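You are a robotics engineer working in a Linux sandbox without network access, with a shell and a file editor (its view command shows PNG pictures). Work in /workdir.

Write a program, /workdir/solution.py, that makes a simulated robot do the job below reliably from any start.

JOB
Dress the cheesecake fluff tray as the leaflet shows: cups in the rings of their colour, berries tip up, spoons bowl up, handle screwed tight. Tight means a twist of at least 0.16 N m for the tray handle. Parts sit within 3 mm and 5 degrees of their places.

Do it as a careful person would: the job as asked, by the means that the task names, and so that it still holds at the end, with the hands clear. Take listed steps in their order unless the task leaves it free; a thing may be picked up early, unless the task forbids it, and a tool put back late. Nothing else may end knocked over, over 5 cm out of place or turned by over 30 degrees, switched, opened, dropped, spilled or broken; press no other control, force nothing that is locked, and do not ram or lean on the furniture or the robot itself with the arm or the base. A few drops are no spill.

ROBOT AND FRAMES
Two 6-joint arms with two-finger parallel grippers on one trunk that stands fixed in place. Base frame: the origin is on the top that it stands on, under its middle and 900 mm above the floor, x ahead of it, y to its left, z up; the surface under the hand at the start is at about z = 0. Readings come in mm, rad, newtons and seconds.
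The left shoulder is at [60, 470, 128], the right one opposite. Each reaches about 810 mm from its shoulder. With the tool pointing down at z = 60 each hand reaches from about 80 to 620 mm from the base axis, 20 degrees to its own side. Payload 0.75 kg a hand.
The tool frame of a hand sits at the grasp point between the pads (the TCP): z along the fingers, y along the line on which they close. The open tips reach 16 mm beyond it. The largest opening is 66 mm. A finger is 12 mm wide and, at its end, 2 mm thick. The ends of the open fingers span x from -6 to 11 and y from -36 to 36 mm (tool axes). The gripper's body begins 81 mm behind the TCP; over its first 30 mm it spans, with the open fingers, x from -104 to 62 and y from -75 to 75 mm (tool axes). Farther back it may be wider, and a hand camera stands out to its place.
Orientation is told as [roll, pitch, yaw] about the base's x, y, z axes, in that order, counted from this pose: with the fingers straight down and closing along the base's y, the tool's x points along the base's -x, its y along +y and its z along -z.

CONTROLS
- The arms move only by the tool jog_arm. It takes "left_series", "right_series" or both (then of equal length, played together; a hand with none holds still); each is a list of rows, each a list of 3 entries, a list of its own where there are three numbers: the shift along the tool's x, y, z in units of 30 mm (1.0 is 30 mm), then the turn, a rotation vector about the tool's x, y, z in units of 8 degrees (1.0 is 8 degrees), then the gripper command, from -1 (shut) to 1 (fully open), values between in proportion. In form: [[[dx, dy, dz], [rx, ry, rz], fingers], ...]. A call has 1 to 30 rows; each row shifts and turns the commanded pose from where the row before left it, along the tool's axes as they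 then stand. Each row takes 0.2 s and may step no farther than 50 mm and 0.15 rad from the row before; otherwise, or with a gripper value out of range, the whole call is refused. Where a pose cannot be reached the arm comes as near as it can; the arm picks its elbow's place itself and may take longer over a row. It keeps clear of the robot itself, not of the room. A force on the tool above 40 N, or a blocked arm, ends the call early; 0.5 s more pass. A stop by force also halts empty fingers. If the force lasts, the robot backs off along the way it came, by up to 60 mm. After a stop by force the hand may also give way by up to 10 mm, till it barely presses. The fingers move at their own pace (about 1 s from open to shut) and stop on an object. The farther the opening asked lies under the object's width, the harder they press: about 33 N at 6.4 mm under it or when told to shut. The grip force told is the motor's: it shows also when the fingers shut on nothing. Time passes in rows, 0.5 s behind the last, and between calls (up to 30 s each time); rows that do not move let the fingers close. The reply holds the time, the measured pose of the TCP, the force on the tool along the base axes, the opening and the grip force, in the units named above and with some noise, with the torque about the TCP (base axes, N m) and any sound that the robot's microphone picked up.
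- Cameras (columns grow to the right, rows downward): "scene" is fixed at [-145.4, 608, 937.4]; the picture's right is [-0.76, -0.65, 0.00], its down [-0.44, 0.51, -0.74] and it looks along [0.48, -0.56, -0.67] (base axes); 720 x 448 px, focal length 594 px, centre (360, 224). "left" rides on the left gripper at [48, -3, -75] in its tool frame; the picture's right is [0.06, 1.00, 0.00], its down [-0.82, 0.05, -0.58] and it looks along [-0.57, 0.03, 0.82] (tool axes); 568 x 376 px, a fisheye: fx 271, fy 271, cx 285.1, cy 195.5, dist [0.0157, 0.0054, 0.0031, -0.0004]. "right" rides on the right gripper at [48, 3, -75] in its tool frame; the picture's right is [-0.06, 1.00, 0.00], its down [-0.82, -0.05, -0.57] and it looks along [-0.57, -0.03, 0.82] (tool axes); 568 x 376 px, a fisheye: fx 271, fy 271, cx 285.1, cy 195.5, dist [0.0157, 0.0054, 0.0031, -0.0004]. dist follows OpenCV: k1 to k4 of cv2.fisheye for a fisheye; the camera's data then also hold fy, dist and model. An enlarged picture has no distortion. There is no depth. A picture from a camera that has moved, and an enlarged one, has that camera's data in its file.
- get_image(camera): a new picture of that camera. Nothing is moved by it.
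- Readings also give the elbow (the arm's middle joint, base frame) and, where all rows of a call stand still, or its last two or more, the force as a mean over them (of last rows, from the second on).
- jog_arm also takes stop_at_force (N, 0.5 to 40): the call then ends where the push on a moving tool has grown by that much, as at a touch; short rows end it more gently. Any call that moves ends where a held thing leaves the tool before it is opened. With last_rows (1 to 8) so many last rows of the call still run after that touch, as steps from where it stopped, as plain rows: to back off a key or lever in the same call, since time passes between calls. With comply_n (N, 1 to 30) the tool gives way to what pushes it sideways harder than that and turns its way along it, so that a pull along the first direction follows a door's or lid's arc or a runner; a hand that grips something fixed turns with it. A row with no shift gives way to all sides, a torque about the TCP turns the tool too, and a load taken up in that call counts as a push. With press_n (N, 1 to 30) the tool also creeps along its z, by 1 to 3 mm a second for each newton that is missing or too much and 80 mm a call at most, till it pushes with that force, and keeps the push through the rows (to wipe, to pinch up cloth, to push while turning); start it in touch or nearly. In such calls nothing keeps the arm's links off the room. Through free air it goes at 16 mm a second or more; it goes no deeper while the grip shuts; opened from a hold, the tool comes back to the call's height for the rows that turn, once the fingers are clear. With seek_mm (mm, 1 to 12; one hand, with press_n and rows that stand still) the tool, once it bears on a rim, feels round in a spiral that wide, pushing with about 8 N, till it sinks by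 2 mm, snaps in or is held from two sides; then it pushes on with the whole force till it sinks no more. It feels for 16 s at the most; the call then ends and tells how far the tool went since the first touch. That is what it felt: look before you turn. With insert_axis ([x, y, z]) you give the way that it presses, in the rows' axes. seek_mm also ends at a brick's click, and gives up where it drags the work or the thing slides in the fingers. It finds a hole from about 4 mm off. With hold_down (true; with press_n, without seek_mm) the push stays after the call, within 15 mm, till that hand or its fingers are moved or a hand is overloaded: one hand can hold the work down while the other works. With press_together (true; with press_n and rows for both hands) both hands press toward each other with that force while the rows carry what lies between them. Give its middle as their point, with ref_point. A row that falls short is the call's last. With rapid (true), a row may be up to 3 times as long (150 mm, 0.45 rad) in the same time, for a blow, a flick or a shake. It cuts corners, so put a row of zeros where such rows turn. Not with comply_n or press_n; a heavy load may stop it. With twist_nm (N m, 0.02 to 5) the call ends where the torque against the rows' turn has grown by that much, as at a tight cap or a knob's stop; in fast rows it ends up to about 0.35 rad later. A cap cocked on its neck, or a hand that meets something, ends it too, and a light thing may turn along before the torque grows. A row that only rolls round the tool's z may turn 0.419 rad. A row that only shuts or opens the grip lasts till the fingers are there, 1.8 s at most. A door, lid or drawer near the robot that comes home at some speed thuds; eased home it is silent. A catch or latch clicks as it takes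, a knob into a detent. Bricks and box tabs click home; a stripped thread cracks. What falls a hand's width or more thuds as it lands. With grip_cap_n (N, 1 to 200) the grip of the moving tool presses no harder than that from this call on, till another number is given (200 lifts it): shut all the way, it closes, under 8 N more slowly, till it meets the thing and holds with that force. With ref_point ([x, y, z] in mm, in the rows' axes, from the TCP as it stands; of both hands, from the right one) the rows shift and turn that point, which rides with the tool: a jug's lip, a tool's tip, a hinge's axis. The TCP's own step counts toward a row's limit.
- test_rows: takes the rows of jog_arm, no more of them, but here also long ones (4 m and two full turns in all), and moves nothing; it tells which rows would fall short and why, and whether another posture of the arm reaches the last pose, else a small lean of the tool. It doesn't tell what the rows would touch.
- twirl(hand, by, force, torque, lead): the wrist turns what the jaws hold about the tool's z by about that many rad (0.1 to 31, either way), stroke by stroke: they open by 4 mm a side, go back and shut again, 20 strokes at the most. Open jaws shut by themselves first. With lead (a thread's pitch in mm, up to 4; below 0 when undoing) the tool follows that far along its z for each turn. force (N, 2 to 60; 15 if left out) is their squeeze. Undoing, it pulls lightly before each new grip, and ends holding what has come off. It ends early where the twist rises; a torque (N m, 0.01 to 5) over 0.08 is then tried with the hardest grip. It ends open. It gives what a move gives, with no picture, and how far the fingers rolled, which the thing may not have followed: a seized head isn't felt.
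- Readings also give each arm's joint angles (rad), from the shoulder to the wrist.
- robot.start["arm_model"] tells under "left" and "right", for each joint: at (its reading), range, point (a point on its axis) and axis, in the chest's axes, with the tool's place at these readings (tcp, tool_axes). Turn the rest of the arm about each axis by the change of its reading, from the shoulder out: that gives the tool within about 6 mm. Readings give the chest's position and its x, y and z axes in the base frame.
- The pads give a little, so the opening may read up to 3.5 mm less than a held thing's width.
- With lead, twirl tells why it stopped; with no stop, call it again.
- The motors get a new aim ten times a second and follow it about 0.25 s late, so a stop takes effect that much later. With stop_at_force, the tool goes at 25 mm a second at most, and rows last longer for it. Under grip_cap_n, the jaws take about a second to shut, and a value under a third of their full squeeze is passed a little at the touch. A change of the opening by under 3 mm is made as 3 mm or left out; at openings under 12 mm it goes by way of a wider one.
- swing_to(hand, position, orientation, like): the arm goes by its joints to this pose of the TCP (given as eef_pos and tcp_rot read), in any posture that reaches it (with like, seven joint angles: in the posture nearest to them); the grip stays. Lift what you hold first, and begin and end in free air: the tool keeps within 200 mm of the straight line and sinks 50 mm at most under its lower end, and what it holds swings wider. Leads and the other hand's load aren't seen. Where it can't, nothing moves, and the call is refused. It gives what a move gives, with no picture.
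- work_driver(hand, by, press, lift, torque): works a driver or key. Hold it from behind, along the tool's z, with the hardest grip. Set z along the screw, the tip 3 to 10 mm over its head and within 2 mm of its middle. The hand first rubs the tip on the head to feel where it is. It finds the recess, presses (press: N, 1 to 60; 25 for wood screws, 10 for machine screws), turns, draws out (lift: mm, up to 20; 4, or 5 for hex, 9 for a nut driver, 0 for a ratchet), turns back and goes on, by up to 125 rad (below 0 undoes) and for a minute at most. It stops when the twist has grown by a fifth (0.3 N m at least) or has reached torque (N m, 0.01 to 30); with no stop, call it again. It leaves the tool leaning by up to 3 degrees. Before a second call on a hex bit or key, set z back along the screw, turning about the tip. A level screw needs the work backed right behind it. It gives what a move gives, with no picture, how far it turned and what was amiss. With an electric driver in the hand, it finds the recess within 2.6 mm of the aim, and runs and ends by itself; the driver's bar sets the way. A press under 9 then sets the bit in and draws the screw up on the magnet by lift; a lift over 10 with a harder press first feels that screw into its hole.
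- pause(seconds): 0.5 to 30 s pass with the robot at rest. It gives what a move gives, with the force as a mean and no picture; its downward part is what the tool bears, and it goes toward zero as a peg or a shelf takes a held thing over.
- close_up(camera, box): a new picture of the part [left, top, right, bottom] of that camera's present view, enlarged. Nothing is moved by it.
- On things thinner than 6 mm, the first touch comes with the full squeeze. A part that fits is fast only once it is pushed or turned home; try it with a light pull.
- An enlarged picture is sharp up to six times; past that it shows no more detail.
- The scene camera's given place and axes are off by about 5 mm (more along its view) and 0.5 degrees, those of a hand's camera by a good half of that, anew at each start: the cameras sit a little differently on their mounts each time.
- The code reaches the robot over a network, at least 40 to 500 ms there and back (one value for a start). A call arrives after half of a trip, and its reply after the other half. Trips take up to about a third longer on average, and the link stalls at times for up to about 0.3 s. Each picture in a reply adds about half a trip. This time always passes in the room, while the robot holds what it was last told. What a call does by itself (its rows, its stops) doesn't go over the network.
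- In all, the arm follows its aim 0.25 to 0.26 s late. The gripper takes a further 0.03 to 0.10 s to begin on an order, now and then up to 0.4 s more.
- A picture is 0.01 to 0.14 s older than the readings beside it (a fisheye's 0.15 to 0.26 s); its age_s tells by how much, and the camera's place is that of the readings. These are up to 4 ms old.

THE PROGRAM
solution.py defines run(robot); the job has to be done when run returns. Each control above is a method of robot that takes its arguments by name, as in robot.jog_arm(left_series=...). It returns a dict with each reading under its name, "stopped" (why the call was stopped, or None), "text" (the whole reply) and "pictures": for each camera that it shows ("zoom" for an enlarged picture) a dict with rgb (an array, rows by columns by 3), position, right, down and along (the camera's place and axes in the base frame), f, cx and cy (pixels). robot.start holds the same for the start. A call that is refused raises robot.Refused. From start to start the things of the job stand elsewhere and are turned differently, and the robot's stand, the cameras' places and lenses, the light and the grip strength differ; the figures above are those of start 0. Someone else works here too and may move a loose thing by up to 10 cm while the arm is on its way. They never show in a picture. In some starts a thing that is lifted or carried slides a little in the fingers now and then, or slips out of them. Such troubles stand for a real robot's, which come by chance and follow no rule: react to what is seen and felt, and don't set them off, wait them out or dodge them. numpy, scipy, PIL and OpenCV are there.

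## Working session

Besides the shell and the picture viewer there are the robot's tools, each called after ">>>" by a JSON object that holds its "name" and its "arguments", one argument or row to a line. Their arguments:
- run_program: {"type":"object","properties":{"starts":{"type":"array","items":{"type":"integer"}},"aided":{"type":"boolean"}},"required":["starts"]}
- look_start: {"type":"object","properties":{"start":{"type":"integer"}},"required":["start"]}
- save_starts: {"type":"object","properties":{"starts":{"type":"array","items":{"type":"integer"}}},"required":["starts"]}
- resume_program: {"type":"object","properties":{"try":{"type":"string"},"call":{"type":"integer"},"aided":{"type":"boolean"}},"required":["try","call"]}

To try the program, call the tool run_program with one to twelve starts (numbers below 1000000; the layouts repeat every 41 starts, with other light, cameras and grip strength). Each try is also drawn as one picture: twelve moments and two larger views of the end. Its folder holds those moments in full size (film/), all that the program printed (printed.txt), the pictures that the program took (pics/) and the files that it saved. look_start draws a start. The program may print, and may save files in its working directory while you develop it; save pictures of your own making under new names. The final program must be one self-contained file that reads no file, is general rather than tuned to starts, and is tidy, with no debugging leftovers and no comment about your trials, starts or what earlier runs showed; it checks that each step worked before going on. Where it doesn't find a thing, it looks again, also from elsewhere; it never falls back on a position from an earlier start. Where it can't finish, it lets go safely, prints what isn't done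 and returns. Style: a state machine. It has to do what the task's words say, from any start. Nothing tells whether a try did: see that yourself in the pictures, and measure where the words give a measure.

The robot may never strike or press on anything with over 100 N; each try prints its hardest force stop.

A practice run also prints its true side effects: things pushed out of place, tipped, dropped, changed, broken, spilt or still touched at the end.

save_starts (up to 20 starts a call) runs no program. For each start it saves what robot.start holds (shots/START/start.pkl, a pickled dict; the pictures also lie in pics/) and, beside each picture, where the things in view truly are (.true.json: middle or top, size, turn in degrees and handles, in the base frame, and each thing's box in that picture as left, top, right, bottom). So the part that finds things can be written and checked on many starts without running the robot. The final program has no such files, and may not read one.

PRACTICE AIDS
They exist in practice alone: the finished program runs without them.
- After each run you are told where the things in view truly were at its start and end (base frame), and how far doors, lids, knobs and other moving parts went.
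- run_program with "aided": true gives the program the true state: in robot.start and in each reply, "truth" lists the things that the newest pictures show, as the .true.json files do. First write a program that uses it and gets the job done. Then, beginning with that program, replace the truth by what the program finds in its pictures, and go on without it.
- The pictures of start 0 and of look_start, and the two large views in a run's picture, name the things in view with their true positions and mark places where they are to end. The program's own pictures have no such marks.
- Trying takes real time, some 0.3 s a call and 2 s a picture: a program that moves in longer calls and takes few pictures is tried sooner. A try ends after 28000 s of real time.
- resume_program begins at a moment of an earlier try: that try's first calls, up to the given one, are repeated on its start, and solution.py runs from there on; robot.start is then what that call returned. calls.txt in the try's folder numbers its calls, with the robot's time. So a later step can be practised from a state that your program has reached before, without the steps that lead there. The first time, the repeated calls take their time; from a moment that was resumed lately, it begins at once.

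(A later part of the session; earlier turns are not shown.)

```bash
cd /workdir && sed -n 1,345p src/70_job.py
```

```text
# ---------------------------------------------------------------- the job

class Job:
    """The state machine. Each state is a method that gives the next state, or None at the end."""

    SURVEYS = 3
    ATTEMPTS = 10       # tries with one part
    SEARCHES = 5        # searches in a row for one part
    INSPECTIONS = 12
    TROUBLES = 60
    # azimuth from the arm's side and tilt of the hand in degrees, its distance back and its height
    SURVEY_POSES = [(0, 0, 0, 250), (90, 0, 40, 220), (55, 15, 60, 220), (90, 30, 50, 200), (30, 30, 40, 200),
                    (55, 45, 20, 190), (140, 0, 0, 220), (200, -25, 0, 240), (120, 0, 20, 220), (55, 20, 70, 260)]

    def __init__(self, robot):
        self.robot = robot
        self.arms = [Arm(robot, "right"), Arm(robot, "left")]
        self.table = None
        self.part = self.seat = None    # the part being handled and its seat; no seat while it is set aside
        self.grasp = self.goal = None   # the tool's pose on the part, and the part's pose where it is to go
        self.held = None                # the part's pose on the tool while it is held
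        self.barred = set()             # (seat, part) for which there is no way as things stand
        self.unseen = set()             # the kinds of part that were handled since the last inspection
        self.surveys = self.inspections = self.troubles = 0
        self.engaged = False            # whether the working hand is down at its part
        self.tray_doubted = self.tray_confirmed = self.tight = False

    def run(self):
        state = self.survey
        while state:
            try:
                state = state()
            except (Trouble, self.robot.Refused, np.linalg.LinAlgError) as trouble:
                print("In %s: %s." % (state.__name__, trouble))
                self.troubles, self.tray_doubted = self.troubles + 1, isinstance(trouble, TrayMoved)
                if self.troubles < self.TROUBLES:
                    state = self.recover
                else:
                    state = self.let_go if self.troubles == self.TROUBLES and self.held is not None else None
        self.report()

    # ---- moving about

    def other(self, arm):
        return self.arms[arm is self.arms[0]]

    def by_distance(self, point):
        return sorted(self.arms, key=lambda arm: span(arm.chain.shoulder, point))

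    def try_go(self, arm, goal):
        """Moves the hand, with what it holds, clear of everything to a pose. Tells whether there was a way."""
        spheres, load, other = hand_spheres(arm.opening), [], self.other(arm)
        if self.held is not None:
            load = [self.part]
            if arm is self.part.arm:
                spheres = np.vstack([spheres, carried(self.held, self.part.spheres())])
        body = np.vstack([carried(other.pose, IDLE_HAND), arm_spheres(other.chain, other.angles)])
        if self.table and self.table.parts:
            room = Room(BOARD, self.table.posts(*load), body)
        else:
            room = Room(BOARD + 95, spheres=body)
        poses = room.route(arm, goal, spheres)
        if poses:
            arm.move(*poses)
        return bool(poses)

    def go(self, arm, goal):
        if not self.try_go(arm, goal):
            raise Trouble("no clear way for the %s hand" % arm.side)

    def park(self, arm):
        pose = hand_at(np.array([300.0, arm.sign * 370.0, 300.0]), -0.4 * arm.sign, 0.0)
        if span(arm.pose[:3, 3], pose[:3, 3]) > 20 or arm.pose[2, 3] < 280:
            self.go(arm, pose)

    def call_in(self, arm):
        """Sends the other arm out of this one's way."""
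        self.park(self.other(arm))

    def face(self, arm, point, turn, slant, distance):
        """Turns a hand's camera on a point, at this slant or as near to it as the arm reaches. Tells if it could.

        turn is the azimuth from the line between the shoulder and the point; angles are in degrees.
        """
        self.call_in(arm)
        azimuth = bearing(point - arm.chain.shoulder) + arm.sign * np.radians(turn)
        return any(self.try_go(arm, vantage(arm, point, azimuth, np.radians(slant + more), distance + farther))
                   for more in (0, 7, 14, 22, 30) for farther in (0, 45))

    def watch(self, arm, point, stations):
        """Pictures of a point from those stations (turn, slant, distance) that can be reached."""
        return [arm.look() for station in stations if self.face(arm, point, *station)]

    # ---- getting to know the place

    def survey(self):
        """Finds the tray, calibrates each arm on it and takes stock of the parts on that arm's side."""
        self.table, self.surveys = None, self.surveys + 1
        tray, sightings, views = self.find_tray(self.arms), {}, {}
        for arm in self.arms:
            sightings[arm], views[arm] = self.sight_from_all_round(arm, tray)
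            tray = self.calibrate(sightings, views, tray)
        overviews = {arm: self.overview(arm, tray, [(-30, 240), (70, 320), (-30, 330)]) for arm in self.arms[::-1]}
        self.table = Table(tray, [arm.posed(view) for arm in self.arms for view in views[arm] + overviews[arm]])
        for kind in (Cup, Berry, Handle, Spoon):
            self.take_stock(kind, overviews)
        if len(self.table.parts) < len(self.table.seats) and self.surveys < self.SURVEYS:
            return self.survey
        return self.choose

    def find_tray(self, arms):
        """The tray's pose, up to a sixth of a turn."""
        for (x, y), arm in product([(320, 0), (320, 130), (320, -130), (400, 0), (320, 260), (320, -260)], arms):
            if self.face(arm, np.array([x, y, DECK]), 20, 15, 280):
                view = arm.look()
                pose = spot_tray(view)
                if pose is not None:
                    pose, _, share = fit_tray(view, pose)
                    if share > 0.3:
                        return frame(view.hit(view.project(pose[:3, 3]), DECK), upright(pose)[:3, :3])
        raise Trouble("the tray is not to be seen")

    def sight_from_all_round(self, arm, tray):
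        """Sightings of the tray from many postures of an arm, and the pictures taken for them."""
        self.call_in(arm)
        sightings, views = [], []
        for azimuth, tilt, back, height in self.SURVEY_POSES:
            azimuth = -arm.sign * np.radians(azimuth)
            place = np.array([tray[0, 3] - 20, tray[1, 3] + arm.sign * 50, height]) - heading(azimuth) * back
            inward = unit((arm.chain.shoulder - place) * [1, 1, 0])
            if not any(self.try_go(arm, frame(place + more * inward, hand_rotation(azimuth, np.radians(tilt))))
                       for more in (0, 35, 70)):
                continue
            views.append(arm.look())
            seen = spot_tray(views[-1])
            if seen is not None:
                seen, information, share = fit_tray(views[-1], turned_like(seen, tray))
                if share > 0.4:
                    sightings.append(sighting(views[-1], tray, seen, information))
                    arm.chain.calibrate(sightings, None)
        if len(sightings) < 5:
            raise Trouble("the %s camera saw too little of the tray" % arm.side)
        return sightings, views

    def calibrate(self, sightings, views, tray):
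        """Fits the arms' errors to their sightings. Gives the tray's pose when the shoulders are where they belong."""
        seen, due = ([arm.chain.shoulder * [1, 1, 0] for arm in sightings],
                     [arm.chain.points[1] * [1, 1, 0] for arm in sightings])
        turn = rot(UP * (bearing(due[-1] - due[0]) - bearing(seen[-1] - seen[0])))
        move = frame(np.mean(due, 0), turn) @ frame(-np.mean(seen, 0))
        for arm in sightings:
            sightings[arm] = [(angles, move @ pose, weight) for angles, pose, weight in sightings[arm]]
            misfits = arm.chain.calibrate(sightings[arm], fit_fingers(views[arm], arm.chain.mount))
            if np.sum(misfits > 6) > 1:
                raise Trouble("the %s camera's views of the tray disagree" % arm.side)
        return move @ tray

    def overview(self, arm, tray, places):
        """Pictures of the arm's side of the board from places (ahead, aside) of the tray."""
        self.call_in(arm)
        places = [np.array([tray[0, 3] + ahead, tray[1, 3] + arm.sign * aside, 320]) for ahead, aside in places]
        return [arm.look() for place in places
                if any(self.try_go(arm, frame(place - [back, 0, 0], hand_rotation(0.0, np.radians(tilt))))
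                       for back, tilt in ((0, -10), (20, -3), (45, 5)))]

    def take_stock(self, kind, overviews):
        """Adds the parts of one kind to the table, with more pictures from elsewhere while some are missing."""
        table, parts = self.table, []
        for more in ([], [(20, 190), (60, 260)], [(-90, 280), (20, 400)]):
            found = []
            for arm, views in overviews.items():
                views += self.overview(arm, table.tray, more) if more else []
                centre = np.array([table.board[0, 3], table.tray[1, 3] + arm.sign * 280, BOARD])
                poses = table.find_standing(kind, views, centre, (165, 180))
                if kind.stand:
                    poses = self.look_closer(arm, kind, [pose for score, pose in poses[:8] if score > 0.3])
                found += [(score, arm, pose) for score, pose in poses if score > kind.sure]
            parts = [kind(arm, pose) for _, arm, pose in sorted(found, key=lambda entry: -entry[0])[:kind.count]]
            if len(parts) == kind.count:
                break
        table.parts += parts
        if kind.stand:
            table.stands += [(kind.stand, part.pose) for part in parts]
        if kind is Cup:
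            for part, name in zip(parts, flavours([tint(overviews[p.arm], apply(p.pose, FLUFF)) for p in parts])):
                part.flavour = name

    def look_closer(self, arm, kind, poses):
        """(score, pose) for slim parts in their stands, from enlarged pictures."""
        found = []
        while poses:
            group = [pose for pose in poses if span(pose[:3, 3], poses[0][:3, 3]) < 190]
            poses = [pose for pose in poses if span(pose[:3, 3], poses[0][:3, 3]) >= 190]
            points = [apply(pose, UP * height) for pose in group for height in (0, kind.shape.height)]
            views = [arm.look_at(points) for turn in (0, -35) if self.face(arm, np.mean(points, 0), turn, 32, 250)]
            found += self.table.rate(kind, views, group, stand=True)
        return found

    # ---- choosing and planning

    def choose(self):
        """Picks the next seat in the leaflet's order and the part for it, or the step that is due."""
        table = self.table
        for self.part in table.parts:
            if self.part.lost and self.part.searches < self.SEARCHES:
                return self.search
        for kind in (Cup, Spoon, Berry, Handle):
            pairs = [(seat, part) for seat in table.seats for part in table.parts
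                     if seat.kind is kind and table.is_open(seat, part) and (seat, part) not in self.barred
                     and not part.lost and part.attempts < self.ATTEMPTS]
            if pairs:
                self.seat, self.part = min(pairs, key=self.urgency)
                return self.approach
            if kind in (Cup, Berry) and kind in self.unseen and self.inspections < self.INSPECTIONS:
                return self.inspect
        self.seat, self.part = table.seats[-1], table.seats[-1].part
        if self.seat.done and not self.tight and self.part.attempts < self.ATTEMPTS:
            self.part.attempts += 1
            return self.screw
        return self.inspect if self.unseen and self.inspections < self.INSPECTIONS else self.finish

    def urgency(self, pair):
        """Parts that lie on the tray come first and go to the nearest seat; then the farthest seat is served."""
        seat, part = pair
        spot, shoulder = self.table.spot(seat), part.arm.chain.shoulder
        if self.table.on_tray(part.middle):
            return 0, span(part.middle, spot), 0
        return 1 + part.tipped, -round(span(spot, shoulder)), span(part.middle, shoulder)

    def plans(self):
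        """(arm, grasp, seat, goal): ways to take the part and set it down with the hand clear, the best first.

        A fallen part that cannot go straight to its seat is stood up on the board, or else laid down there better.
        """
        part, grasps = self.part, {}
        room = Room(BOARD, self.table.posts(part))
        for arm in self.by_distance(part.middle):
            takes = room.postures(arm, part.grasps(), part.opening, part.way_in)
            grasps[arm] = [invert(part.pose) @ tool for _, tool in islice(takes, 120 if part.tipped else 25)]
        ways = [(self.seat, self.seated_goals)]
        if part.tipped:
            ways = [(None, self.standing_goals) if part.stands_alone else ways[0], (None, self.lying_goals)]
        for (seat, goals), arm in product(ways, grasps):
            for grasp in grasps[arm]:
                goal = self.best_goal(arm, grasp, seat, goals(arm, grasp))
                if goal is not None:
                    yield arm, grasp, seat, goal

    def seated_goals(self, arm, grasp):
        """(penalty, pose) for the part in its seat."""
        part = self.part
        pose = self.table.seated(self.seat, part.pose)
        if self.seat.offset is not None:
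            return [(0.0, pose)]
        return [(0.0, spun(pose, turn)) for turn in ((0, np.pi) if part.shape.flat else part.azimuths)]

    def standing_goals(self, arm, grasp):
        """(penalty, pose) for the part standing at a free place, leaning no more than it will right itself from."""
        if abs(grasp[2, 1]) > 0.15:
            return []
        return [(0.5 * abs(angle), self.part.shape.resting(rot(UP * turn) @ rot(grasp[:3, 1] * np.radians(angle)), place))
                for place in self.table.free_places(self.part, arm.chain.shoulder)
                for turn in Part.azimuths[::2] for angle in (0, -7, 7, -13, 13)]

    def lying_goals(self, arm, grasp):
        """(penalty, pose) for the part as it lies now, but at a free place and best with its top toward the arm."""
        part = self.part
        return [(6 * abs(turn), part.shape.resting(rot(UP * (angle + turn)) @ part.pose[:3, :3], place))
                for place in self.table.free_places(part, arm.chain.shoulder)
                for angle in [bearing(arm.chain.shoulder - place) - bearing(part.pose[:3, 2])]
                for turn in np.radians(np.arange(-160, 181, 20))]

    def best_goal(self, arm, grasp, seat, goals):
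        """The goal that suits the hand best, or None."""
        part = self.part
        room = Room(BOARD, self.table.posts(part, seat and seat.rests_on and seat.rests_on.part))
        puts = room.postures(arm, [(penalty, goal @ grasp, goal) for penalty, goal in goals], part.release,
                             lambda tool: [shifted(tool, UP * part.over)] + part.way_in(tool))
        return next((goal for _, _, goal in puts), None)

    # ---- one part after the other

    def approach(self):
        """Brings the open hand near the part and sees exactly where it stands."""
        part, pair = self.part, (self.seat, self.part)
        for arm, grasp, seat, goal in islice(self.plans(), 6):
            self.call_in(arm)
            if abs(arm.opening - part.opening) > 2:
                arm.set_opening(part.opening)
            if self.try_go(arm, part.way_in(part.pose @ grasp)[0]):
                part.arm, self.grasp, self.seat, self.goal = arm, grasp, seat, goal
                break
        else:
            self.barred.add(pair)
            return self.choose
        part.attempts += 1
        if not self.sight_part():
            print("The %s is not where it was." % part.name)
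            self.lose(part)
            return self.choose
        way = part.way_in(part.pose @ self.grasp)
        if Room(BOARD, self.table.posts(part)).along(way, hand_spheres(part.opening)) < -1:
            return self.choose
        return self.grip

    def sight_part(self):
        """Corrects the part's pose by pictures from the hand that hovers over it. Tells whether they show it."""
        part, table, pose = self.part, self.table, self.part.pose
        others, doubt = table.solids(part), covariance([2.5, 2.5, 1.3], [0.01, 0.01, 0])
        if part.seat:
            seen = self.sight_seat(part.seat, part.arm.look())
            pose, doubt = seen @ pose, covariance([2.0, 2.0, 0.5], [0.01, 0.01, 0])
            if part.stand:
                part.pose = pose
                return True
        elif part.tipped:
            doubt = covariance(2.0, 0.07)
        stands = [(shape, pose) for shape, place in table.stands if span(place[:3, 3], pose[:3, 3]) < 6]
        if stands:
            others = [solid for solid in others if span(solid[1][:3, 3], pose[:3, 3]) > 6]
        pivot = frame(apply(pose, UP * part.waist * part.tipped))
        fit = Fit(self.picture_of(pose), [(part.shape, pose)] + stands, pivot, doubt, others)
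        if fit.score > part.sure:
            pose = fit.pose @ invert(pivot) @ pose
            part.pose = upright(pose) if lean(pose) < np.radians(4) else pose
        return fit.score > part.sure

    def picture_of(self, pose):
        """A picture from the working hand of the part at this pose."""
        arm = self.part.arm
        return arm.look() if isinstance(self.part, Cup) else arm.look_at(self.part.shape.corners(pose), 45)

    def sight_seat(self, seat, view):
        """The move from where a seat is believed to where the working hand's camera sees it."""
        part, table = self.part, self.table
        spot = table.spot(seat)
        held = [(part.shape, part.pose if self.held is None else view.hand @ self.held)]
        seen = table.sight_tray(view, spot, part, held=held)
        if seen is None and not self.tray_confirmed:
            raise TrayMoved("the tray is not where it was")
        seen = np.eye(4) if seen is None else seen
        if seat.kind is Spoon:
            sleeve = frame(apply(seen, spot - UP * 0.5))
            others = [(shape, seen @ pose) for shape, pose in table.things(part)] + held
            view = part.arm.look_at(apply(sleeve, UP * SLEEVE.height))
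```

```bash
cd /workdir && sed -n 346,700p src/70_job.py
```

```text
            fit = Fit(view, [(SLEEVE, sleeve)], sleeve, covariance([0.8, 0.8, 0.2], 0.001), others)
            if fit.score > 0.4:
                seen = fit.pose @ invert(sleeve) @ seen
        return seen

    def grip(self):
        """Takes the part and lifts it; by very little if it only has to be shifted in its seat."""
        part, arm = self.part, self.part.arm
        grasp, self.engaged = part.pose @ self.grasp, True
        arm.move(*part.way_in(grasp)[1:], stride=12)
        arm.settle(grasp, within=(0.7, 0.7, 1.2))
        arm.set_opening(0, part.force)
        held = invert(arm.pose) @ part.pose
        self.held = shifted(held, [0, -apply(held, UP * (part.waist if part.tipped else part.pinch))[1], 0])
        offset = part.seat.offset if part.seat else None
        if part.seat:
            part.seat.vacate()
        if not part.widths[0] < arm.opening < part.widths[1]:
            self.held = None
            self.lose(part)
            raise Trouble("the fingers did not close on the %s" % part.name)
        if offset is not None:
            self.goal = shifted(part.pose, -offset)
            self.hold_at(part.near, (0.5, 0.5, 1.5))
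            self.sink_to(part.depth)
            return self.release
        arm.move(arm.aimed(shifted(grasp, UP * part.lift)), stride=10)
        return self.carry

    def holds(self):
        return self.held is not None and self.part.arm.opening > self.part.widths[0] / 2

    def check_hold(self):
        if not self.holds():
            raise Trouble("the fingers do not hold the %s" % self.part.name)

    def carry(self):
        """Brings the part over its goal and aims it there, from high and again from low."""
        part, arm = self.part, self.part.arm
        self.check_hold()
        if not self.try_go(arm, shifted(self.goal, UP * part.over) @ invert(self.held)):
            return self.set_aside if self.seat else self.let_go
        if not self.seat:
            return self.let_go
        if not self.aim() and part.stands_alone:
            print("The %s is not in the fingers as it was taken." % part.name)
            return self.set_aside
        self.hold_at(part.low, (1.2, 1.2, 3.0))
        self.aim()
        return self.lower

    def aim(self):
        """Sees how the part sits in the fingers and where its seat lies. Tells whether the part was made out."""
        part, arm, seat = self.part, self.part.arm, self.seat
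        self.check_hold()
        view = self.picture_of(arm.pose @ self.held)
        pose, pinch = view.hand @ self.held, frame(apply(view.hand, PINCH))
        doubt = covariance(*part.slide, rot(UP * bearing(facing(view.hand))))
        fits = (Fit(view, [(part.shape, pose)], pinch, doubt * growth ** 2, self.table.solids(part))
                for growth in (1.0, 2.5))
        fit = next((fit for fit in fits if fit.score > part.sure), None)
        if fit:
            self.held = invert(view.hand) @ fit.pose @ invert(pinch) @ pose
        seen = self.sight_seat(seat, view if isinstance(part, Cup) else arm.look())
        aside = part.probe * (0, 0, 1, -1, 2, -2)[seat.blocked % 6] * facing(view.hand)
        self.goal = frame(apply(seen, self.table.spot(seat)) + seat.bias + aside, self.goal[:3, :3])
        return fit is not None

    def hold_at(self, height, within):
        """Brings the part's foot to rest at a height over its goal."""
        arm, foot = self.part.arm, self.held[:3, 3]
        target = shifted(self.goal, UP * height) @ invert(self.held)
        if np.linalg.norm(arm.miss(target, foot) / within) > 1:
            arm.move(arm.aimed(target, foot), stride=12)
            arm.settle(target, foot, within)

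    def sink_to(self, height):
        """Lowers the part slowly toward a height over its goal. Tells how far above that it stays."""
        arm, foot = self.part.arm, self.held[:3, 3]
        target = shifted(self.goal, UP * height) @ invert(self.held)
        arm.move(arm.aimed(target, foot), stride=4.5, free=False)
        return arm.miss(target, foot)[2]

    def lower(self):
        """Lowers the part into its seat, and makes sure that it goes all the way."""
        part, arm = self.part, self.part.arm
        self.hold_at(part.low, (0.6, 0.6, 2.5))
        for height in np.linspace(part.low, part.near, 2 + int(part.low / 20))[1:]:
            if self.sink_to(height) > 3.5:
                self.seat.blocked += 1
                raise Trouble("the %s does not go into its seat" % part.name)
        put = shifted(self.goal, UP * part.near) @ invert(self.held)
        arm.settle(put, self.held[:3, 3], (0.5, 0.9, 2.5) if part.stand else (0.7, 0.7, 2.5), tries=4, free=False)
        for step in range(4 if part.stand else 1):
            if self.sink_to(part.depth - 3 * step) > 1.6:
                break
        if part.stand:
            arm.move(shifted(arm.pose, -UP * 0.3), free=False)
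        return self.release

    def release(self):
        part = self.part
        self.check_hold()
        part.pose = self.table.seated(self.seat, self.goal)
        self.seat.take(part)
        self.unseen.add(type(part))
        self.open_and_withdraw()
        return self.check

    def open_and_withdraw(self):
        part, arm = self.part, self.part.arm
        self.held, self.engaged = None, False
        self.barred.clear()
        arm.set_opening(part.release)
        arm.move(*part.way_in(arm.pose)[1::-1], stride=12)

    def check(self):
        """Looks whether the part sits as it should; if not it is taken up again."""
        part, seat = self.part, self.seat
        wide = part.arm.look()
        view = (wide if isinstance(part, Cup) else self.picture_of(part.pose)).moved(invert(self.sight_seat(seat, wide)))
        if not self.judge(seat, [view], closely=bool(part.stand)):
            print("The %s is not to be seen in its seat." % part.name)
            self.lose(part)
        self.tray_confirmed = False
        return self.choose

    def judge(self, seat, views, closely):
        """Notes whether pictures in the tray's frame show a seat's part well placed. Tells if they show it at all."""
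        part, table = seat.part, self.table
        place, others = table.seated(seat, part.pose), table.solids(part)
        pose = likeliest(views, part.shape, part.rests(place), others, 1.2)
        shift, turn = ([0.5, 0.5, 4.0], 0.03) if seat.kind is Handle else ([2.0, 2.0, 0.5], 0.015)
        if part.stand:
            shift, turn = 0.4, 0.012
        pose, _, score = observe(views, [(part.shape, pose)], pose, covariance(shift, [turn, turn, 0]), others,
                                 (0.4, 0.001))
        if score < part.sure:
            return False
        middle = UP * part.shape.height / 2
        offset = (apply(pose, middle) - apply(upright(place), middle)) * [1, 1, 0]
        standing = lean(pose) < np.radians(4.0)
        seat.done = standing and np.linalg.norm(offset) < (part.tolerance if closely else 5.0)
        seat.offset = offset if closely and standing and part.stands_alone and not seat.done else None
        if not part.stand and (closely or not seat.done):
            part.pose = upright(pose) if standing else pose
        if not seat.done:
            print("The %s sits %.1f mm and %.1f degrees off." % (seat, np.linalg.norm(offset), np.degrees(lean(pose))))
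            if part.stand:
                across = place[:3, 0]
                seat.bias = across * np.clip(seat.bias @ across + 0.5 * np.sign(offset @ across), -1.2, 1.2)
        return True

    def inspect(self):
        """Looks the whole tray over from both sides, and reopens the seats whose parts do not sit right."""
        table, moves, above, edge_on = self.table, [], [], []
        self.inspections += 1
        centre = table.tray[:3, 3]
        spoons = [seat.part for seat in table.seats if seat.part and seat.kind is Spoon]
        for arm in sorted(self.arms, key=lambda arm: span(arm.pose[:3, 3], centre)):
            point = centre + UP * 60 + 30 * unit((arm.chain.shoulder - centre) * [1, 1, 0])
            stations = [(40, 5, 180), (-20, 5, 180)]
            if spoons:
                askew = wrap(2 * (bearing(spoons[0].pose[:3, 1]) - bearing(point - arm.chain.shoulder))) / 2
                stations.append((arm.sign * np.degrees(askew), 45, 230))
            for station in stations:
                view = arm.look() if self.face(arm, point, *station) else None
                seen = table.sight_tray(view, centre, cups=False) if view else None
                if seen is not None:
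                    moves.append(difference(seen @ table.tray, table.tray))
                    if station[1] < 45:
                        above.append(view.moved(invert(seen)))
                    else:
                        edge_on += [arm.look_at(SPOON.corners(spoon.pose), 25).moved(invert(seen)) for spoon in spoons]
        if len(above) < 2:
            raise TrayMoved("the tray is not where it was")
        for seat in table.seats:
            if seat.part and seat.kind is not Handle:
                shown = self.judge(seat, edge_on if seat.kind is Spoon else above, closely=True)
                if not shown and seat.kind is Berry:
                    self.lose(seat.part)
        creep = np.median(moves, 0) * [1, 1, 0, 0, 0, 1]
        table.move_tray(nudge(table.tray, creep))
        self.unseen.clear()
        return self.choose

    # ---- the handle

    def screw(self):
        """Turns the handle down with a light grip, stroke by stroke, then tightens it with a firm one."""
        part, arm = self.part, self.part.arm
        self.call_in(arm)
        self.unseen.add(Handle)
        azimuth, tilt = bearing(part.pose[:3, 3] - arm.chain.shoulder), np.radians(part.tilts[0])
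        self.go(arm, part.way_in(hand_at(apply(part.pose, UP * part.pinch), azimuth, tilt))[0])
        knob = apply(self.sight_seat(self.seat, arm.look()), self.table.spot(self.seat)) + UP * (part.pinch - 2)

        def cone(*angles):
            return [hand_at(knob, azimuth + np.radians(angle), tilt) for angle in angles]

        angle, self.engaged = 0, True
        arm.move(*part.way_in(*cone(angle))[1:], stride=12)
        for stroke in range(18):
            arm.move(*cone(*np.arange(angle, 55, 10), 55))
            arm.settle(*cone(55), within=(0.7, 0.7, 2.0), tries=3)
            angle = -55
            arm.set_opening(0, 8 if stroke < 11 else 200)
            if not 24 < arm.opening < part.widths[1]:
                raise Trouble("the fingers did not close on the handle's knob")
            if stroke < 11:
                arm.move(*cone(*np.arange(50, -56, -5)), free=False)
            else:
                for angle in range(45, -56, -10):
                    arm.move(*cone(angle + 5, angle), free=False)
                    self.tight = arm.twist() > (0.27 if stroke < 14 else 0.22)
                    if self.tight:
                        break
            if self.tight:
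                break
            arm.set_opening(part.release)
        self.open_and_withdraw()
        return self.choose

    # ---- when something goes wrong

    def lose(self, part):
        if part.seat:
            part.seat.vacate()
        part.lost = True

    def search(self):
        """Looks for a part that is not where it was: round that place first, then along the whole board."""
        part, table = self.part, self.table
        regions = [(part.middle, 150)] + sorted([(table.tray[:3, 3] + [0, aside, 0], 190) for aside in (0, -260, 260)],
                                                key=lambda region: span(region[0], part.middle))
        centre, reach = regions[part.searches % len(regions)]
        centre, part.searches = np.r_[centre[:2], DECK], part.searches + 1
        arms = self.by_distance(centre)[:1 + (span(centre, table.tray[:3, 3]) < 200)]
        views = [view for arm in arms for view in self.watch(arm, centre, [(45, 18, 260), (0, 5, 260), (-45, 18, 260)])]
        for score, pose in table.find_anywhere(part, views, centre, reach)[:3] if views else []:
            pose = self.examine(pose) if score > 0.7 * part.sure else None
            if pose is not None:
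                part.pose, part.lost, part.searches = pose, False, 0
                self.barred.clear()
                break
        return self.choose

    def examine(self, pose):
        """The pose of the lost part if a closer look shows it about here, else None."""
        part, table = self.part, self.table
        middle, views = apply(pose, UP * part.shape.height / 2), []
        for arm in self.by_distance(middle)[:1 + table.on_tray(middle)]:
            views += [arm.look_at(part.shape.corners(pose), 25) for station in ((50, 30, 190), (0, 5, 190), (-45, 30, 190))
                      if self.face(arm, middle, *station)]
        if isinstance(part, Berry):
            rough = table.rate(Berry, views, [pose], tipped=True)[0][1]
            pose = table.turn_berry(views, apply(rough, UP * part.waist))
        score, pose = table.rate(type(part), views, [pose], tipped=True)[0]
        return (upright(pose) if lean(pose) < np.radians(15 if isinstance(part, Berry) else 4) else pose) \
            if score > part.sure else None

    def locate_tray(self):
        """Finds the tray anew with a free hand."""
        table = self.table
        arms = self.arms if self.held is None else [self.other(self.part.arm)]
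        centre = table.tray[:3, 3]
        views = self.watch(arms[0], centre, [(20, 15, 280)])
        if not any(table.sight_tray(view, centre, cups=False) is not None for view in views):
            table.move_tray(turned_like(self.find_tray(arms), table.tray))
        self.tray_confirmed = True
        self.barred.clear()
        if self.held is None:
            return self.choose
        self.call_in(self.part.arm)
        self.goal = frame(table.spot(self.seat), self.goal[:3, :3])
        return self.carry

    def set_aside(self):
        """Finds a free place on the board for the part in the hand."""
        part, grasp = self.part, invert(self.held)
        goal = self.best_goal(part.arm, grasp, None, self.standing_goals(part.arm, grasp))
        if goal is None:
            return self.let_go
        self.seat, self.goal = None, goal
        return self.carry

    def let_go(self):
        """Lowers the part straight down till it rests on something, and leaves it to be looked at anew."""
        part, arm = self.part, self.part.arm
        self.goal = arm.pose @ self.held
        drop = part.shape.corners(self.goal)[:, 2].min() - BOARD
        for height in np.r_[np.arange(-5, -drop, -5), -drop - 1.5]:
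            if not self.holds() or self.sink_to(height) > 3.2:
                break
        part.pose = arm.pose @ self.held
        self.open_and_withdraw()
        self.lose(part)
        return self.choose if self.troubles < self.TROUBLES else None

    def recover(self):
        """Backs away from whatever went wrong, and tries again."""
        if self.table is None or not self.table.parts:
            return self.survey if self.surveys < self.SURVEYS else None
        part, arm = self.part, self.part.arm
        if self.holds():
            part.attempts += 1
            if not self.seat:
                return self.let_go
            arm.move(shifted(arm.pose, UP * 15), stride=10, free=False)
            if part.attempts > self.ATTEMPTS:
                return self.set_aside
            return self.locate_tray if self.tray_doubted else self.carry
        if self.held is not None:
            now = arm.pose @ self.held
            back = (part.pose[:3, 3] - now[:3, 3]) * [1, 1, 0]
            part.pose = shifted(now, unit(back) * min(60, np.linalg.norm(back)))
            self.lose(part)
        if self.engaged:
            self.open_and_withdraw()
        return self.locate_tray if self.tray_doubted else self.choose

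    def finish(self):
        for arm in self.arms:
            self.park(arm)

    def report(self):
        seats = self.table.seats if self.table else []
        undone = [str(seat) for seat in seats if not seat.done] + ["tightening the handle"] * (not self.tight)
        print("Not done: %s." % ", ".join(undone if seats else ["anything"]) if undone else "The tray is dressed.")


def run(robot):
    Job(robot).run()
```

```bash
cd /workdir && cat dev/build.sh dev/py.sh dev/ed.py dev/trace.py dev/drop_a.py dev/snap.py dev/nt.sh; ls dev; ls; ls runs 2>/dev/null | tail; df -h . | tail -1
```

```text
#!/bin/bash
# build.sh [extra files]  -> solution.py ; also dev/sol.py (library without extras)
cd /workdir; cat src/[0-9]*.py > dev/sol.py; cat src/[0-9]*.py "$@" > solution.py; python3 -m py_compile solution.py && rm -rf __pycache__
#!/bin/bash
# py.sh script : run with dev on the path, library rebuilt
cd /workdir; cat src/[0-9]*.py > dev/sol.py; PYTHONPATH=/workdir/dev:$PYTHONPATH exec python3 "$@"
def sub(path, old, new):
    path='/workdir/'+path; s=open(path).read(); assert s.count(old)==1,(path,old[:80],s.count(old)); open(path,'w').write(s.replace(old,new))
def cut(path, start, end, new):
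    path='/workdir/'+path; s=open(path).read(); assert s.count(start)==1,(path,start,s.count(start)); i=s.index(start); j=s.index(end,i+1) if end else len(s); open(path,'w').write(s[:i]+new+s[j:])


# ---- development only: tracing
import pickle as _pickle, traceback as _tb, time as _time, io as _io
np.set_printoptions(precision=1, suppress=True, linewidth=220)
LOG = []; NOTES = []; SNAPS = []; T0 = _time.time()
class Tap:
    def __init__(s, robot): s.robot = robot; s.Refused = robot.Refused; s.start = s.strip('start', {}, robot.start, _time.time())
    def strip(s, name, k, r, t):
        r = dict(r)
        if name not in ('get_image', 'close_up', 'start'): r['pictures'] = {}
        LOG.append(dict(name=name, args=k, reply=r, t0=t - T0, t1=_time.time() - T0, cpu=_time.process_time())); r = dict(r); r.pop('truth', None); return r
    def __getattr__(s, name):
        def call(**k): t = _time.time(); return s.strip(name, k, getattr(s.robot, name)(**k), t)
        return call
def note(*a):
    NOTES.append((len(LOG) - 1, ' '.join(str(np.round(x, 2)) if isinstance(x, (float, np.floating)) else str(x) for x in a)))
    with open('notes.txt', 'a') as f: f.write('%d %s\n' % NOTES[-1])
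_print = print
def print(*a): note('>>', *a); _print('[%d]' % (len(LOG) - 1), *a)
def truth_near(name, p):
    for e in reversed(LOG):
        if e['name'] in ('get_image', 'close_up'):
            T = [t for t in e['reply'].get('truth') or [] if t['name'].endswith(name)]
            t = min(T, key=lambda t: np.linalg.norm(t['centre'] - p)) if T else None
            return t if t and np.linalg.norm(t['centre'] - p) < 25 else None
FITS = []; _init = Fit.__init__
def _fit(s, view, parts, pose, doubt, others=()):
    _init(s, view, parts, pose, doubt, others)
    if STATE[0] not in ('survey', 'search'):
        o = s.outline(); FITS.append(dict(n=view.n, state=STATE[0], pixels=o.pixels, score=s.score))
        note('   fit', len(parts), '%.2f/%.2f' % (s.score, s.shown), difference(s.pose, pose) * [1, 1, 1, 57, 57, 57])
Fit.__init__ = _fit; STATE = ['']
_view = Arm._view
def _v(s, picture):
    v = _view(s, picture); v.n = len(LOG) - 1; LOG[-1]['view'] = dict(pose=v.pose, hand=v.hand, opening=v.opening, state=STATE[0], side=s.side, angles=v.angles); return v
Arm._view = _v
class _Snap(_pickle.Pickler):
    def persistent_id(s, o):
        if isinstance(o, Tap): return ('robot',)
        if isinstance(o, View): return ('view', getattr(o, 'n', None))
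        if isinstance(o, (Shape, type)):
            for k, v in globals().items():
                if v is o and not k.startswith('_'): return ('global', k)
        if isinstance(o, dict) and 'pictures' in o: return ('reply', {k: v for k, v in o.items() if k != 'pictures'})
    def reducer_override(s, o):
        if type(o).__module__ == __name__ and not isinstance(o, type): return object.__new__, (type(o),), o.__dict__
        return NotImplemented
def _snap(job, name):
    f = _io.BytesIO(); _Snap(f).dump(job); SNAPS.append((len(LOG) - 1, name, f.getvalue()))
def _wrap(name):
    f = getattr(Job, name)
    def g(job):
        STATE[0] = name; p = job.part; _snap(job, name); t = _time.process_time()
        note(name, p.name if p and name == 'approach' else '', p.pose[:3, 3] if p and name in ('approach', 'search') else '', '@%d' % (_time.time() - T0) if name in ('approach', 'finish', 'screw') else '')
        r = f(job); p = job.part; dt = _time.process_time() - t
        if dt > 4: note('   cpu', dt)
        if name == 'survey': note('   tray', job.table.tray[:3, 3], [s.flavour for s in job.table.seats[:6]], ' '.join('%s%s(%d,%d,%d)' % (q.name[:2], (q.flavour or '')[:1].upper(), *q.pose[:2, 3], np.degrees(bearing(q.pose[:3, 0]))) for q in job.table.parts))
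        if name in ('grip',): note('   width', p.arm.opening, p.arm.reply[p.arm.side + '_grip_force'], 'tilt', np.degrees(np.arccos(-p.arm.pose[2, 2])))
        if name == 'lower' and job.held is not None: d = difference(p.arm.pose @ job.held, job.goal); note('   miss', d * [1, 1, 1, 57, 57, 57], p.arm.reply[p.arm.side + '_contact_force'])
        if name in ('check', 'search', 'approach'):
            t = truth_near(p.name, p.middle); note('   believed', p.middle, 'true', t and (t['centre'], t['yaw'], t['tilt']))
        return r
    g.__name__ = name; setattr(Job, name, g)
for _n in 'survey approach grip carry lower release check screw search recover finish inspect set_aside let_go locate_tray'.split():
    if hasattr(Job, _n): _wrap(_n)
_judge = Job.judge
def _j(job, seat, views, closely):
    p = seat.part; st = STATE[0]; STATE[0] = 'search' if st == 'inspect' else st; _observe = observe; got = []
    def ob(*a, **k): got.append(_observe(*a, **k)); return got[-1]
    globals()['observe'] = ob
    try: r = _judge(job, seat, views, closely)
    finally: globals()['observe'] = _observe; STATE[0] = st
    pose, _, score = got[0]; t = truth_near(p.name, p.middle); m = UP * p.shape.height / 2
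    note('   judge', p.name[:2], job.table.spot(seat)[:2].round(), '%.2f' % score, apply(pose, m) - job.table.spot(seat) - m, '%.1f' % np.degrees(lean(pose)), 'true', t and (*t['centre'], t['tilt']))
    return r
Job.judge = _j
_examine = Job.examine
def _e(job, pose):
    r = _examine(job, pose); m = UP * job.part.shape.height / 2
    note('   examine', apply(pose, m), '%.0f' % np.degrees(lean(pose)), '->', r is not None and (apply(r, m), round(np.degrees(lean(r))), round(np.degrees(bearing(r[:3, 2]))))); return r
Job.examine = _e
_any = Table.find_anywhere
def _a(table, *a):
    r = _any(table, *a); note('   candidates', ' '.join('%.2f(%d,%d,%d|%d)' % (s, *p[:3, 3], np.degrees(lean(p))) for s, p in r[:4])); return r
Table.find_anywhere = _a
DROPS = {}
_carry = Job.carry
def carry(job):
    p = job.part; k = DROPS.get(p.name)
    if k is not None and job.seat:
        DROPS[p.name] = k - 1
        if k == 0:
            arm = p.arm; room = Room(BOARD, job.table.posts(p)); sp = np.vstack([hand_spheres(arm.opening), carried(job.held, p.spheres())])
            way = [arm.pose] + (room.route(arm, shifted(job.goal, UP * p.over) @ invert(job.held), sp) or [])
            steps = [(i, q) for i, (a, b) in enumerate(zip(way, way[1:])) for q in between(a, b, 10)]
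            i, q = steps[int(RNG.uniform(0.05, 1) * len(steps))]
            arm.move(*way[1:i + 1], q); arm.set_opening(min(65, arm.opening + 9), 200); arm.set_opening(0, 200)
            raise Trouble('TEST drop at %s' % (arm.pose @ job.held)[:3, 3])
    return _carry(job)
Job.carry = carry
def epilogue(job, tap):
    pass
def prologue(job, tap):
    pass
def run(robot):
    tap = Tap(robot); job = Job(tap)
    global RNG; RNG = np.random.default_rng(int(np.asarray(robot.start['pictures']['scene']['rgb'], int).sum()))
    try: prologue(job, tap); job.run(); epilogue(job, tap)
    except BaseException: print(_tb.format_exc()[-1500:])
    _pickle.dump((LOG, FITS, SNAPS), open('log.pkl', 'wb'))
    W = {}
    for e in LOG: W.setdefault(e['name'], []).append(e['t1'] - e['t0'])
    print('wall %d cpu %d' % (_time.time() - T0, _time.process_time()), {k: (len(v), round(sum(v))) for k, v in W.items()})


def prologue(job, tap):
    DROPS['berry'] = int(RNG.integers(0, 6))
import sys,pickle,io,os,time,numpy as np,cv2
sys.path.insert(0,'/workdir/dev'); import sol; from sol import *
from mont import montage
from ds import canvas,dots,crop
from ft import draw
np.set_printoptions(precision=1,suppress=True,linewidth=200)
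class Run:
    def __init__(s,name):
        import glob; d=glob.glob('/workdir/runs/'+name+'*')[0]; f=d+'/log2.pkl' if os.path.exists(d+'/log2.pkl') else d+'/log.pkl'
        s.log,s.fits,s.snaps=pickle.load(open(f,'rb')); s.name=name
    def view(s,n):
        e=s.log[n]; pic=list(e['reply']['pictures'].values())[0]; v=View(pic,e['view']['pose']); v.__dict__.update(e['view']); v.n=n; v.truth=e['reply'].get('truth'); v.label='%s %d'%(s.name,n); return v
    def job(s,n,state=None,k=-1):
        n,name,data=[x for x in s.snaps if x[0]==n and state in (None,x[1])][k]
        class Rb:
            class Refused(Exception): pass
            start=s.log[0]['reply']; i=n
            def __getattr__(r,name):
                def call(**k):
                    Rb.i+=1
                    while name in('get_image','close_up') and s.log[Rb.i]['name'] not in ('get_image','close_up'): Rb.i+=1
                    if name not in('get_image','close_up') and s.log[Rb.i]['name'] in ('get_image','close_up'):
                        Rb.i-=1
                    return s.log[Rb.i]['reply']
                return call
        rb=Rb()
        class U(pickle.Unpickler):
            def persistent_load(u,p):
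                if p[0]=='robot': return rb
                if p[0]=='view': return s.view(p[1]) if p[1] is not None else View(s.log[0]['reply']['pictures']['left'],np.eye(4))
                if p[0]=='global': return getattr(sol,p[1])
                return p[1]
        return U(io.BytesIO(data)).load()
    def states(s,name): return [n for n,x,_ in s.snaps if x==name]
    def shown(s,n,scale=1.5,cropit=True):
        v=s.view(n); im=canvas(v,scale); P=[]
        for f,c in zip([f for f in s.fits if f['n']==n],[(0,255,0),(255,0,255),(255,255,0),(0,128,255)]*9): dots(im,f['pixels'],scale,c,.8); P.append(f['pixels'])
        cv2.putText(im,str(n),(5,15),0,.5,(0,255,255)); return im
#!/bin/bash
# nt.sh RUN FROM TO : compact notes
awk -v a=$2 -v b=$3 '$1>=a && $1<=b' /workdir/runs/$1*/notes.txt | grep -v "cpu\|^[0-9]* release\|^[0-9]* lower\|^[0-9]* grip\|^[0-9]* carry" | uniq -f1 | cut -c1-${4:-420} | sed 's/  */ /g' | awk '{ if ($2=="approach"||$2=="inspect"||$2=="screw"||$2=="search"||$2=="recover"||$2=="check") printf "\n%s",$0; else { n=$1; $1=""; printf " |%s%s",($2=="fit"?n:""),$0 } }' | sed 's/believed/b/g; s/\.0,/,/g; s/\.0\]/]/g; s/ fit /f/g; s/\[ /[/g; s/\([^0-9]\)0\.\([0-9]\)/\1.\2/g; s/-0\. /0 /g; s/-0\.\]/0]/g' | uniq -f1; echo
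a1.py
a2.py
a3.py
a4.py
a5.py
a6.py
a7.py
a8.py
a9.py
base.py
berr.py
bseq.py
build.sh
bview.py
cal.py
cam.py
drop_a.py
ds.py
e1.py
e2.py
e3.py
ed.py
f1.py
f2.py
ft.py
kin.py
kv.py
lint.py
lv.py
mk.sh
mkds.py
mont.py
nt.sh
o1.py
o2.py
pnp.py
pnp_006_start0.pkl
pnp_006_start2.pkl
pnp_008_start0.pkl
py.sh
r4.py
r5.py
replay0.py
rz.py
s009.py
scr.py
seq.py
show.py
sl.py
snap.py
sol.py
sp.py
spgrip.py
sppitch.py
spseq.py
t1.py
t2.py
tap.py
tl.py
tr.py
trace.py
x1.py
x2.py
x3.py
x3b.py
x4.py
x5.py
x6.py
x7.py
x8.py
z8.pkl
data
dev
pics
runs
shots
solution.py
src
src_022
start0
022_start1
022_start2
022_start3
022_start4
023_start10
023_start2
023_start5
023_start6
023_start7
023_start8
/dev/vda        252G  6.2G   75G   8% /
```

```bash
cd /workdir && for f in show tr seq berr bview spseq spgrip; do echo "#### $f"; cat dev/$f.py; done
```

```text
#### show
import sys; from snap import *
r=Run(sys.argv[1]); ns=[int(x) for x in sys.argv[2:]]
ims=[]
for n in ns:
    while r.log[n]['name'] not in('get_image','close_up'): n+=1
    ims.append(r.shown(n,1.0))
montage(ims,3,w=500,labels=['']*len(ims))
#### tr
import sys; from snap import *
r=Run(sys.argv[1]); a,b=int(sys.argv[2]),int(sys.argv[3]); key=sys.argv[4] if len(sys.argv)>4 else 'cup'
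last={}
for n in range(a,b+1):
    e=r.log[n]
    T=[t for t in e['reply'].get('truth') or [] if key in t['name']]
    s=' '.join('%s(%d,%d,%d|%d)'%(t['name'][:2],*t['centre'],t['tilt']) for t in T)
    if e['name'] in('get_image','close_up') and s!=last.get('s'): print(n,e['name'][:3],s); last['s']=s
#### seq
import sys,re; from snap import *
r=Run(sys.argv[1]); a,b=int(sys.argv[2]),int(sys.argv[3]); keys=sys.argv[4].split(','); last=None; S={}
for n,x,_ in r.snaps: S.setdefault(n+1,[]).append(x)
for k in range(a,b+1):
    e=r.log[k]; R=e['reply']; T=R.get('truth') or []
    s=' '.join('%s%d,%d,%d/%d@%d'%(t['name'][:1],*t['centre'],t['tilt'],t['yaw']) if len(keys)<2 or 'tray' in t['name'] else '%d,%d/%d'%(*t['centre'][:2],t['tilt']) for t in T if any(q in t['name'] for q in keys))
    side='left' if 'left_series' in e['args'] else 'right'
    if e['name']=='jog_arm' and (s!=last or k in S): print(k,','.join(S.get(k,[])),len(e['args'][side+'_series']),'w%.1f'%R[side+'_width'],np.array(R[side+'_eef_pos']),'|',s if s!=last else ''); last=s
#### berr
import sys,re; from snap import *
def merged(r,a,b):
    T=[]
    for n in range(a,b+1):
        for t in r.log[n]['reply'].get('truth') or []:
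            if r.log[n]['name'] in('get_image','close_up') and not any(u['name']==t['name'] and np.linalg.norm(np.array(u['centre'])-t['centre'])<4 for u in T): T.append(t)
    return T
if __name__=='__main__':
  for name in sys.argv[1:]:
    r=Run(name); L=open('/workdir/runs/%s/notes.txt'%name).read().split('\n'); st=None
    for l in L:
        w=l.split()
        if len(w)>1 and w[1] in('inspect','check'): st=(w[1],int(w[0]))
        m=re.match(r'(\d+) +judge be \[(.*?)\] (\S+) \[(.*?)\]',l)
        if m:
            n=int(m[1]); spot=np.array(m[2].split(),float); off=np.array(m[4].split(),float)
            T=merged(r,st[1]+1,n); 
            tray=[t for t in T if 'tray' in t['name']]
            near=lambda k:[np.array(t['centre'][:2]) for t in T if k in t['name'] and np.linalg.norm(t['centre'][:2]-spot)<14]
            b,c=near('garnish'),near('cup')
            if b and tray:
                tr=tray[0]; W=np.array(tr['centre'][:2])+80*heading(np.radians(tr['yaw']+60*np.arange(6)))[:,:2]; w=W[np.linalg.norm(W-b[0],axis=1).argmin()]
                print(name[-2:],n,st[0][:2],spot,'meas',off[:2],'true/cup',b[0]-c[0] if c else None,'true/well',b[0]-w,'err',off[:2]-(b[0]-w))
#### bview
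import sys,re; from snap import *; from berr import merged
def above(r,n):
    j=r.job(n,'inspect'); t=j.table; V=[]; k=n+1
    end=[x[0] for x in r.snaps if x[0]>n][0]
    for k in range(n+1,end+1):
        if r.log[k]['name']=='get_image':
            v=r.view(k); seen=t.sight_tray(v,t.tray[:3,3],cups=False)
            if seen is not None: w=v.moved(invert(seen)); w.n=k; w.side=v.side; V.append(w)
    return j,V,merged(r,n+1,end)
if __name__=='__main__':
  for name,i in (('023_start5',1),('023_start8',1),('023_start10',1),('023_start7',1)):
    r=Run(name); n=r.states('inspect')[i]; j,V,T=above(r,n); t=j.table
    tr=[x for x in T if 'tray' in x['name']][0]; sh=t.tray[:2,3]-tr['centre'][:2]
    print(name,n,'tray shift',sh)
    for v in V:
        out=[]
        for s in t.seats:
            if s.kind is Berry and s.part:
                b=[np.array(x['centre'][:2])+sh for x in T if 'garnish' in x['name'] and np.linalg.norm(x['centre'][:2]+sh-t.spot(s)[:2])<10]
                if not b: continue
                p=frame(t.spot(s)); f=Fit(v,[(BERRY,p)],p,covariance([2.5,2.5,.1],.001),t.solids(s.part))
                out.append('%s %s %.1f/%.1f'%((t.spot(s)-t.tray[:3,3])[:2].round(),f.pose[:2,3]-b[0],f.score,f.shown))
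        print(' ',v.n,v.side[0],(v.eye-t.tray[:3,3]).round(),' | '.join(out))
#### spseq
import sys,re; from snap import *
for name in sys.argv[1:]:
    r=Run(name)
    for i,(n,x,_) in enumerate(r.snaps):
        if x!='lower': continue
        j=r.job(n,'lower')
        if j.part.name!='spoon': continue
        end=r.snaps[i+1][0]; nxt=r.snaps[i+1][1]; arm=j.part.arm; out=[]; w=None
        for k in range(n-3,end+(3 if nxt=='release' else 1)):
            R=r.log[k]['reply']; T=R.get('truth') or []
            if r.log[k]['name']!='jog_arm': continue
            tr=[t for t in T if 'tray' in t['name']]
            if tr: W=np.array(tr[0]['centre'][:2])+104*heading(np.radians(tr[0]['yaw']+30+60*np.arange(6)))[:,:2]; w=W[np.linalg.norm(W-j.goal[:2,3],axis=1).argmin()]
            b=[t for t in T if 'spoon' in t['name'] and np.linalg.norm(t['centre'][:2]-j.goal[:2,3])<22]
            arm.read(R); f=(arm.pose@j.held)[:3,3]-j.goal[:3,3]
            if b and w is not None: out.append('%.0f,%.0f,%.0f/%d(%.1f,%.1f,%.0f)'%(*(np.array(b[0]['centre'])-np.r_[w,134]),b[0]['tilt'],*f))
        print(name[-2:],n,(j.goal-j.table.tray)[:2,3].round(),'t%d'%np.degrees(np.arccos(-arm.pose[2,2])),'ly%.0f'%np.degrees(j.goal[1,2]),nxt[:3],' '.join(out[:1]+out[1:][-6:]))
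#### spgrip
import sys,re; from snap import *
for name in sys.argv[1:]:
    r=Run(name)
    for i,(n,x,_) in enumerate(r.snaps):
        if x!='grip': continue
        j=r.job(n,'grip')
        if j.part.name!='spoon' or j.part.seat: continue
        end=r.snaps[i+2][0]; arm=j.part.arm; out=[]; held=r.job(r.snaps[i+1][0],r.snaps[i+1][1]).held; T0=None; c=r.snaps[i+1][0]
        for k in range(c-2,end+1):
            R=r.log[k]['reply']; T=R.get('truth') or []
            if r.log[k]['name']!='jog_arm': continue
            arm.read(R); p=arm.pose@held; m=apply(p,UP*51.3)
            b=[t for t in T if 'spoon' in t['name'] and np.linalg.norm(t['centre']-m)<16]
            if b:
                d=b[0]['centre']-m; T0=d if T0 is None else T0
                out.append('%d(%.1f,%.1f)d%.0f,%.0f,%.0f'%(b[0]['tilt'],*np.degrees(p[:2,2]),*(d-T0)))
        print(name[-2:],n,'w%.1f'%arm.opening,' | '.join(out[:7]))
```

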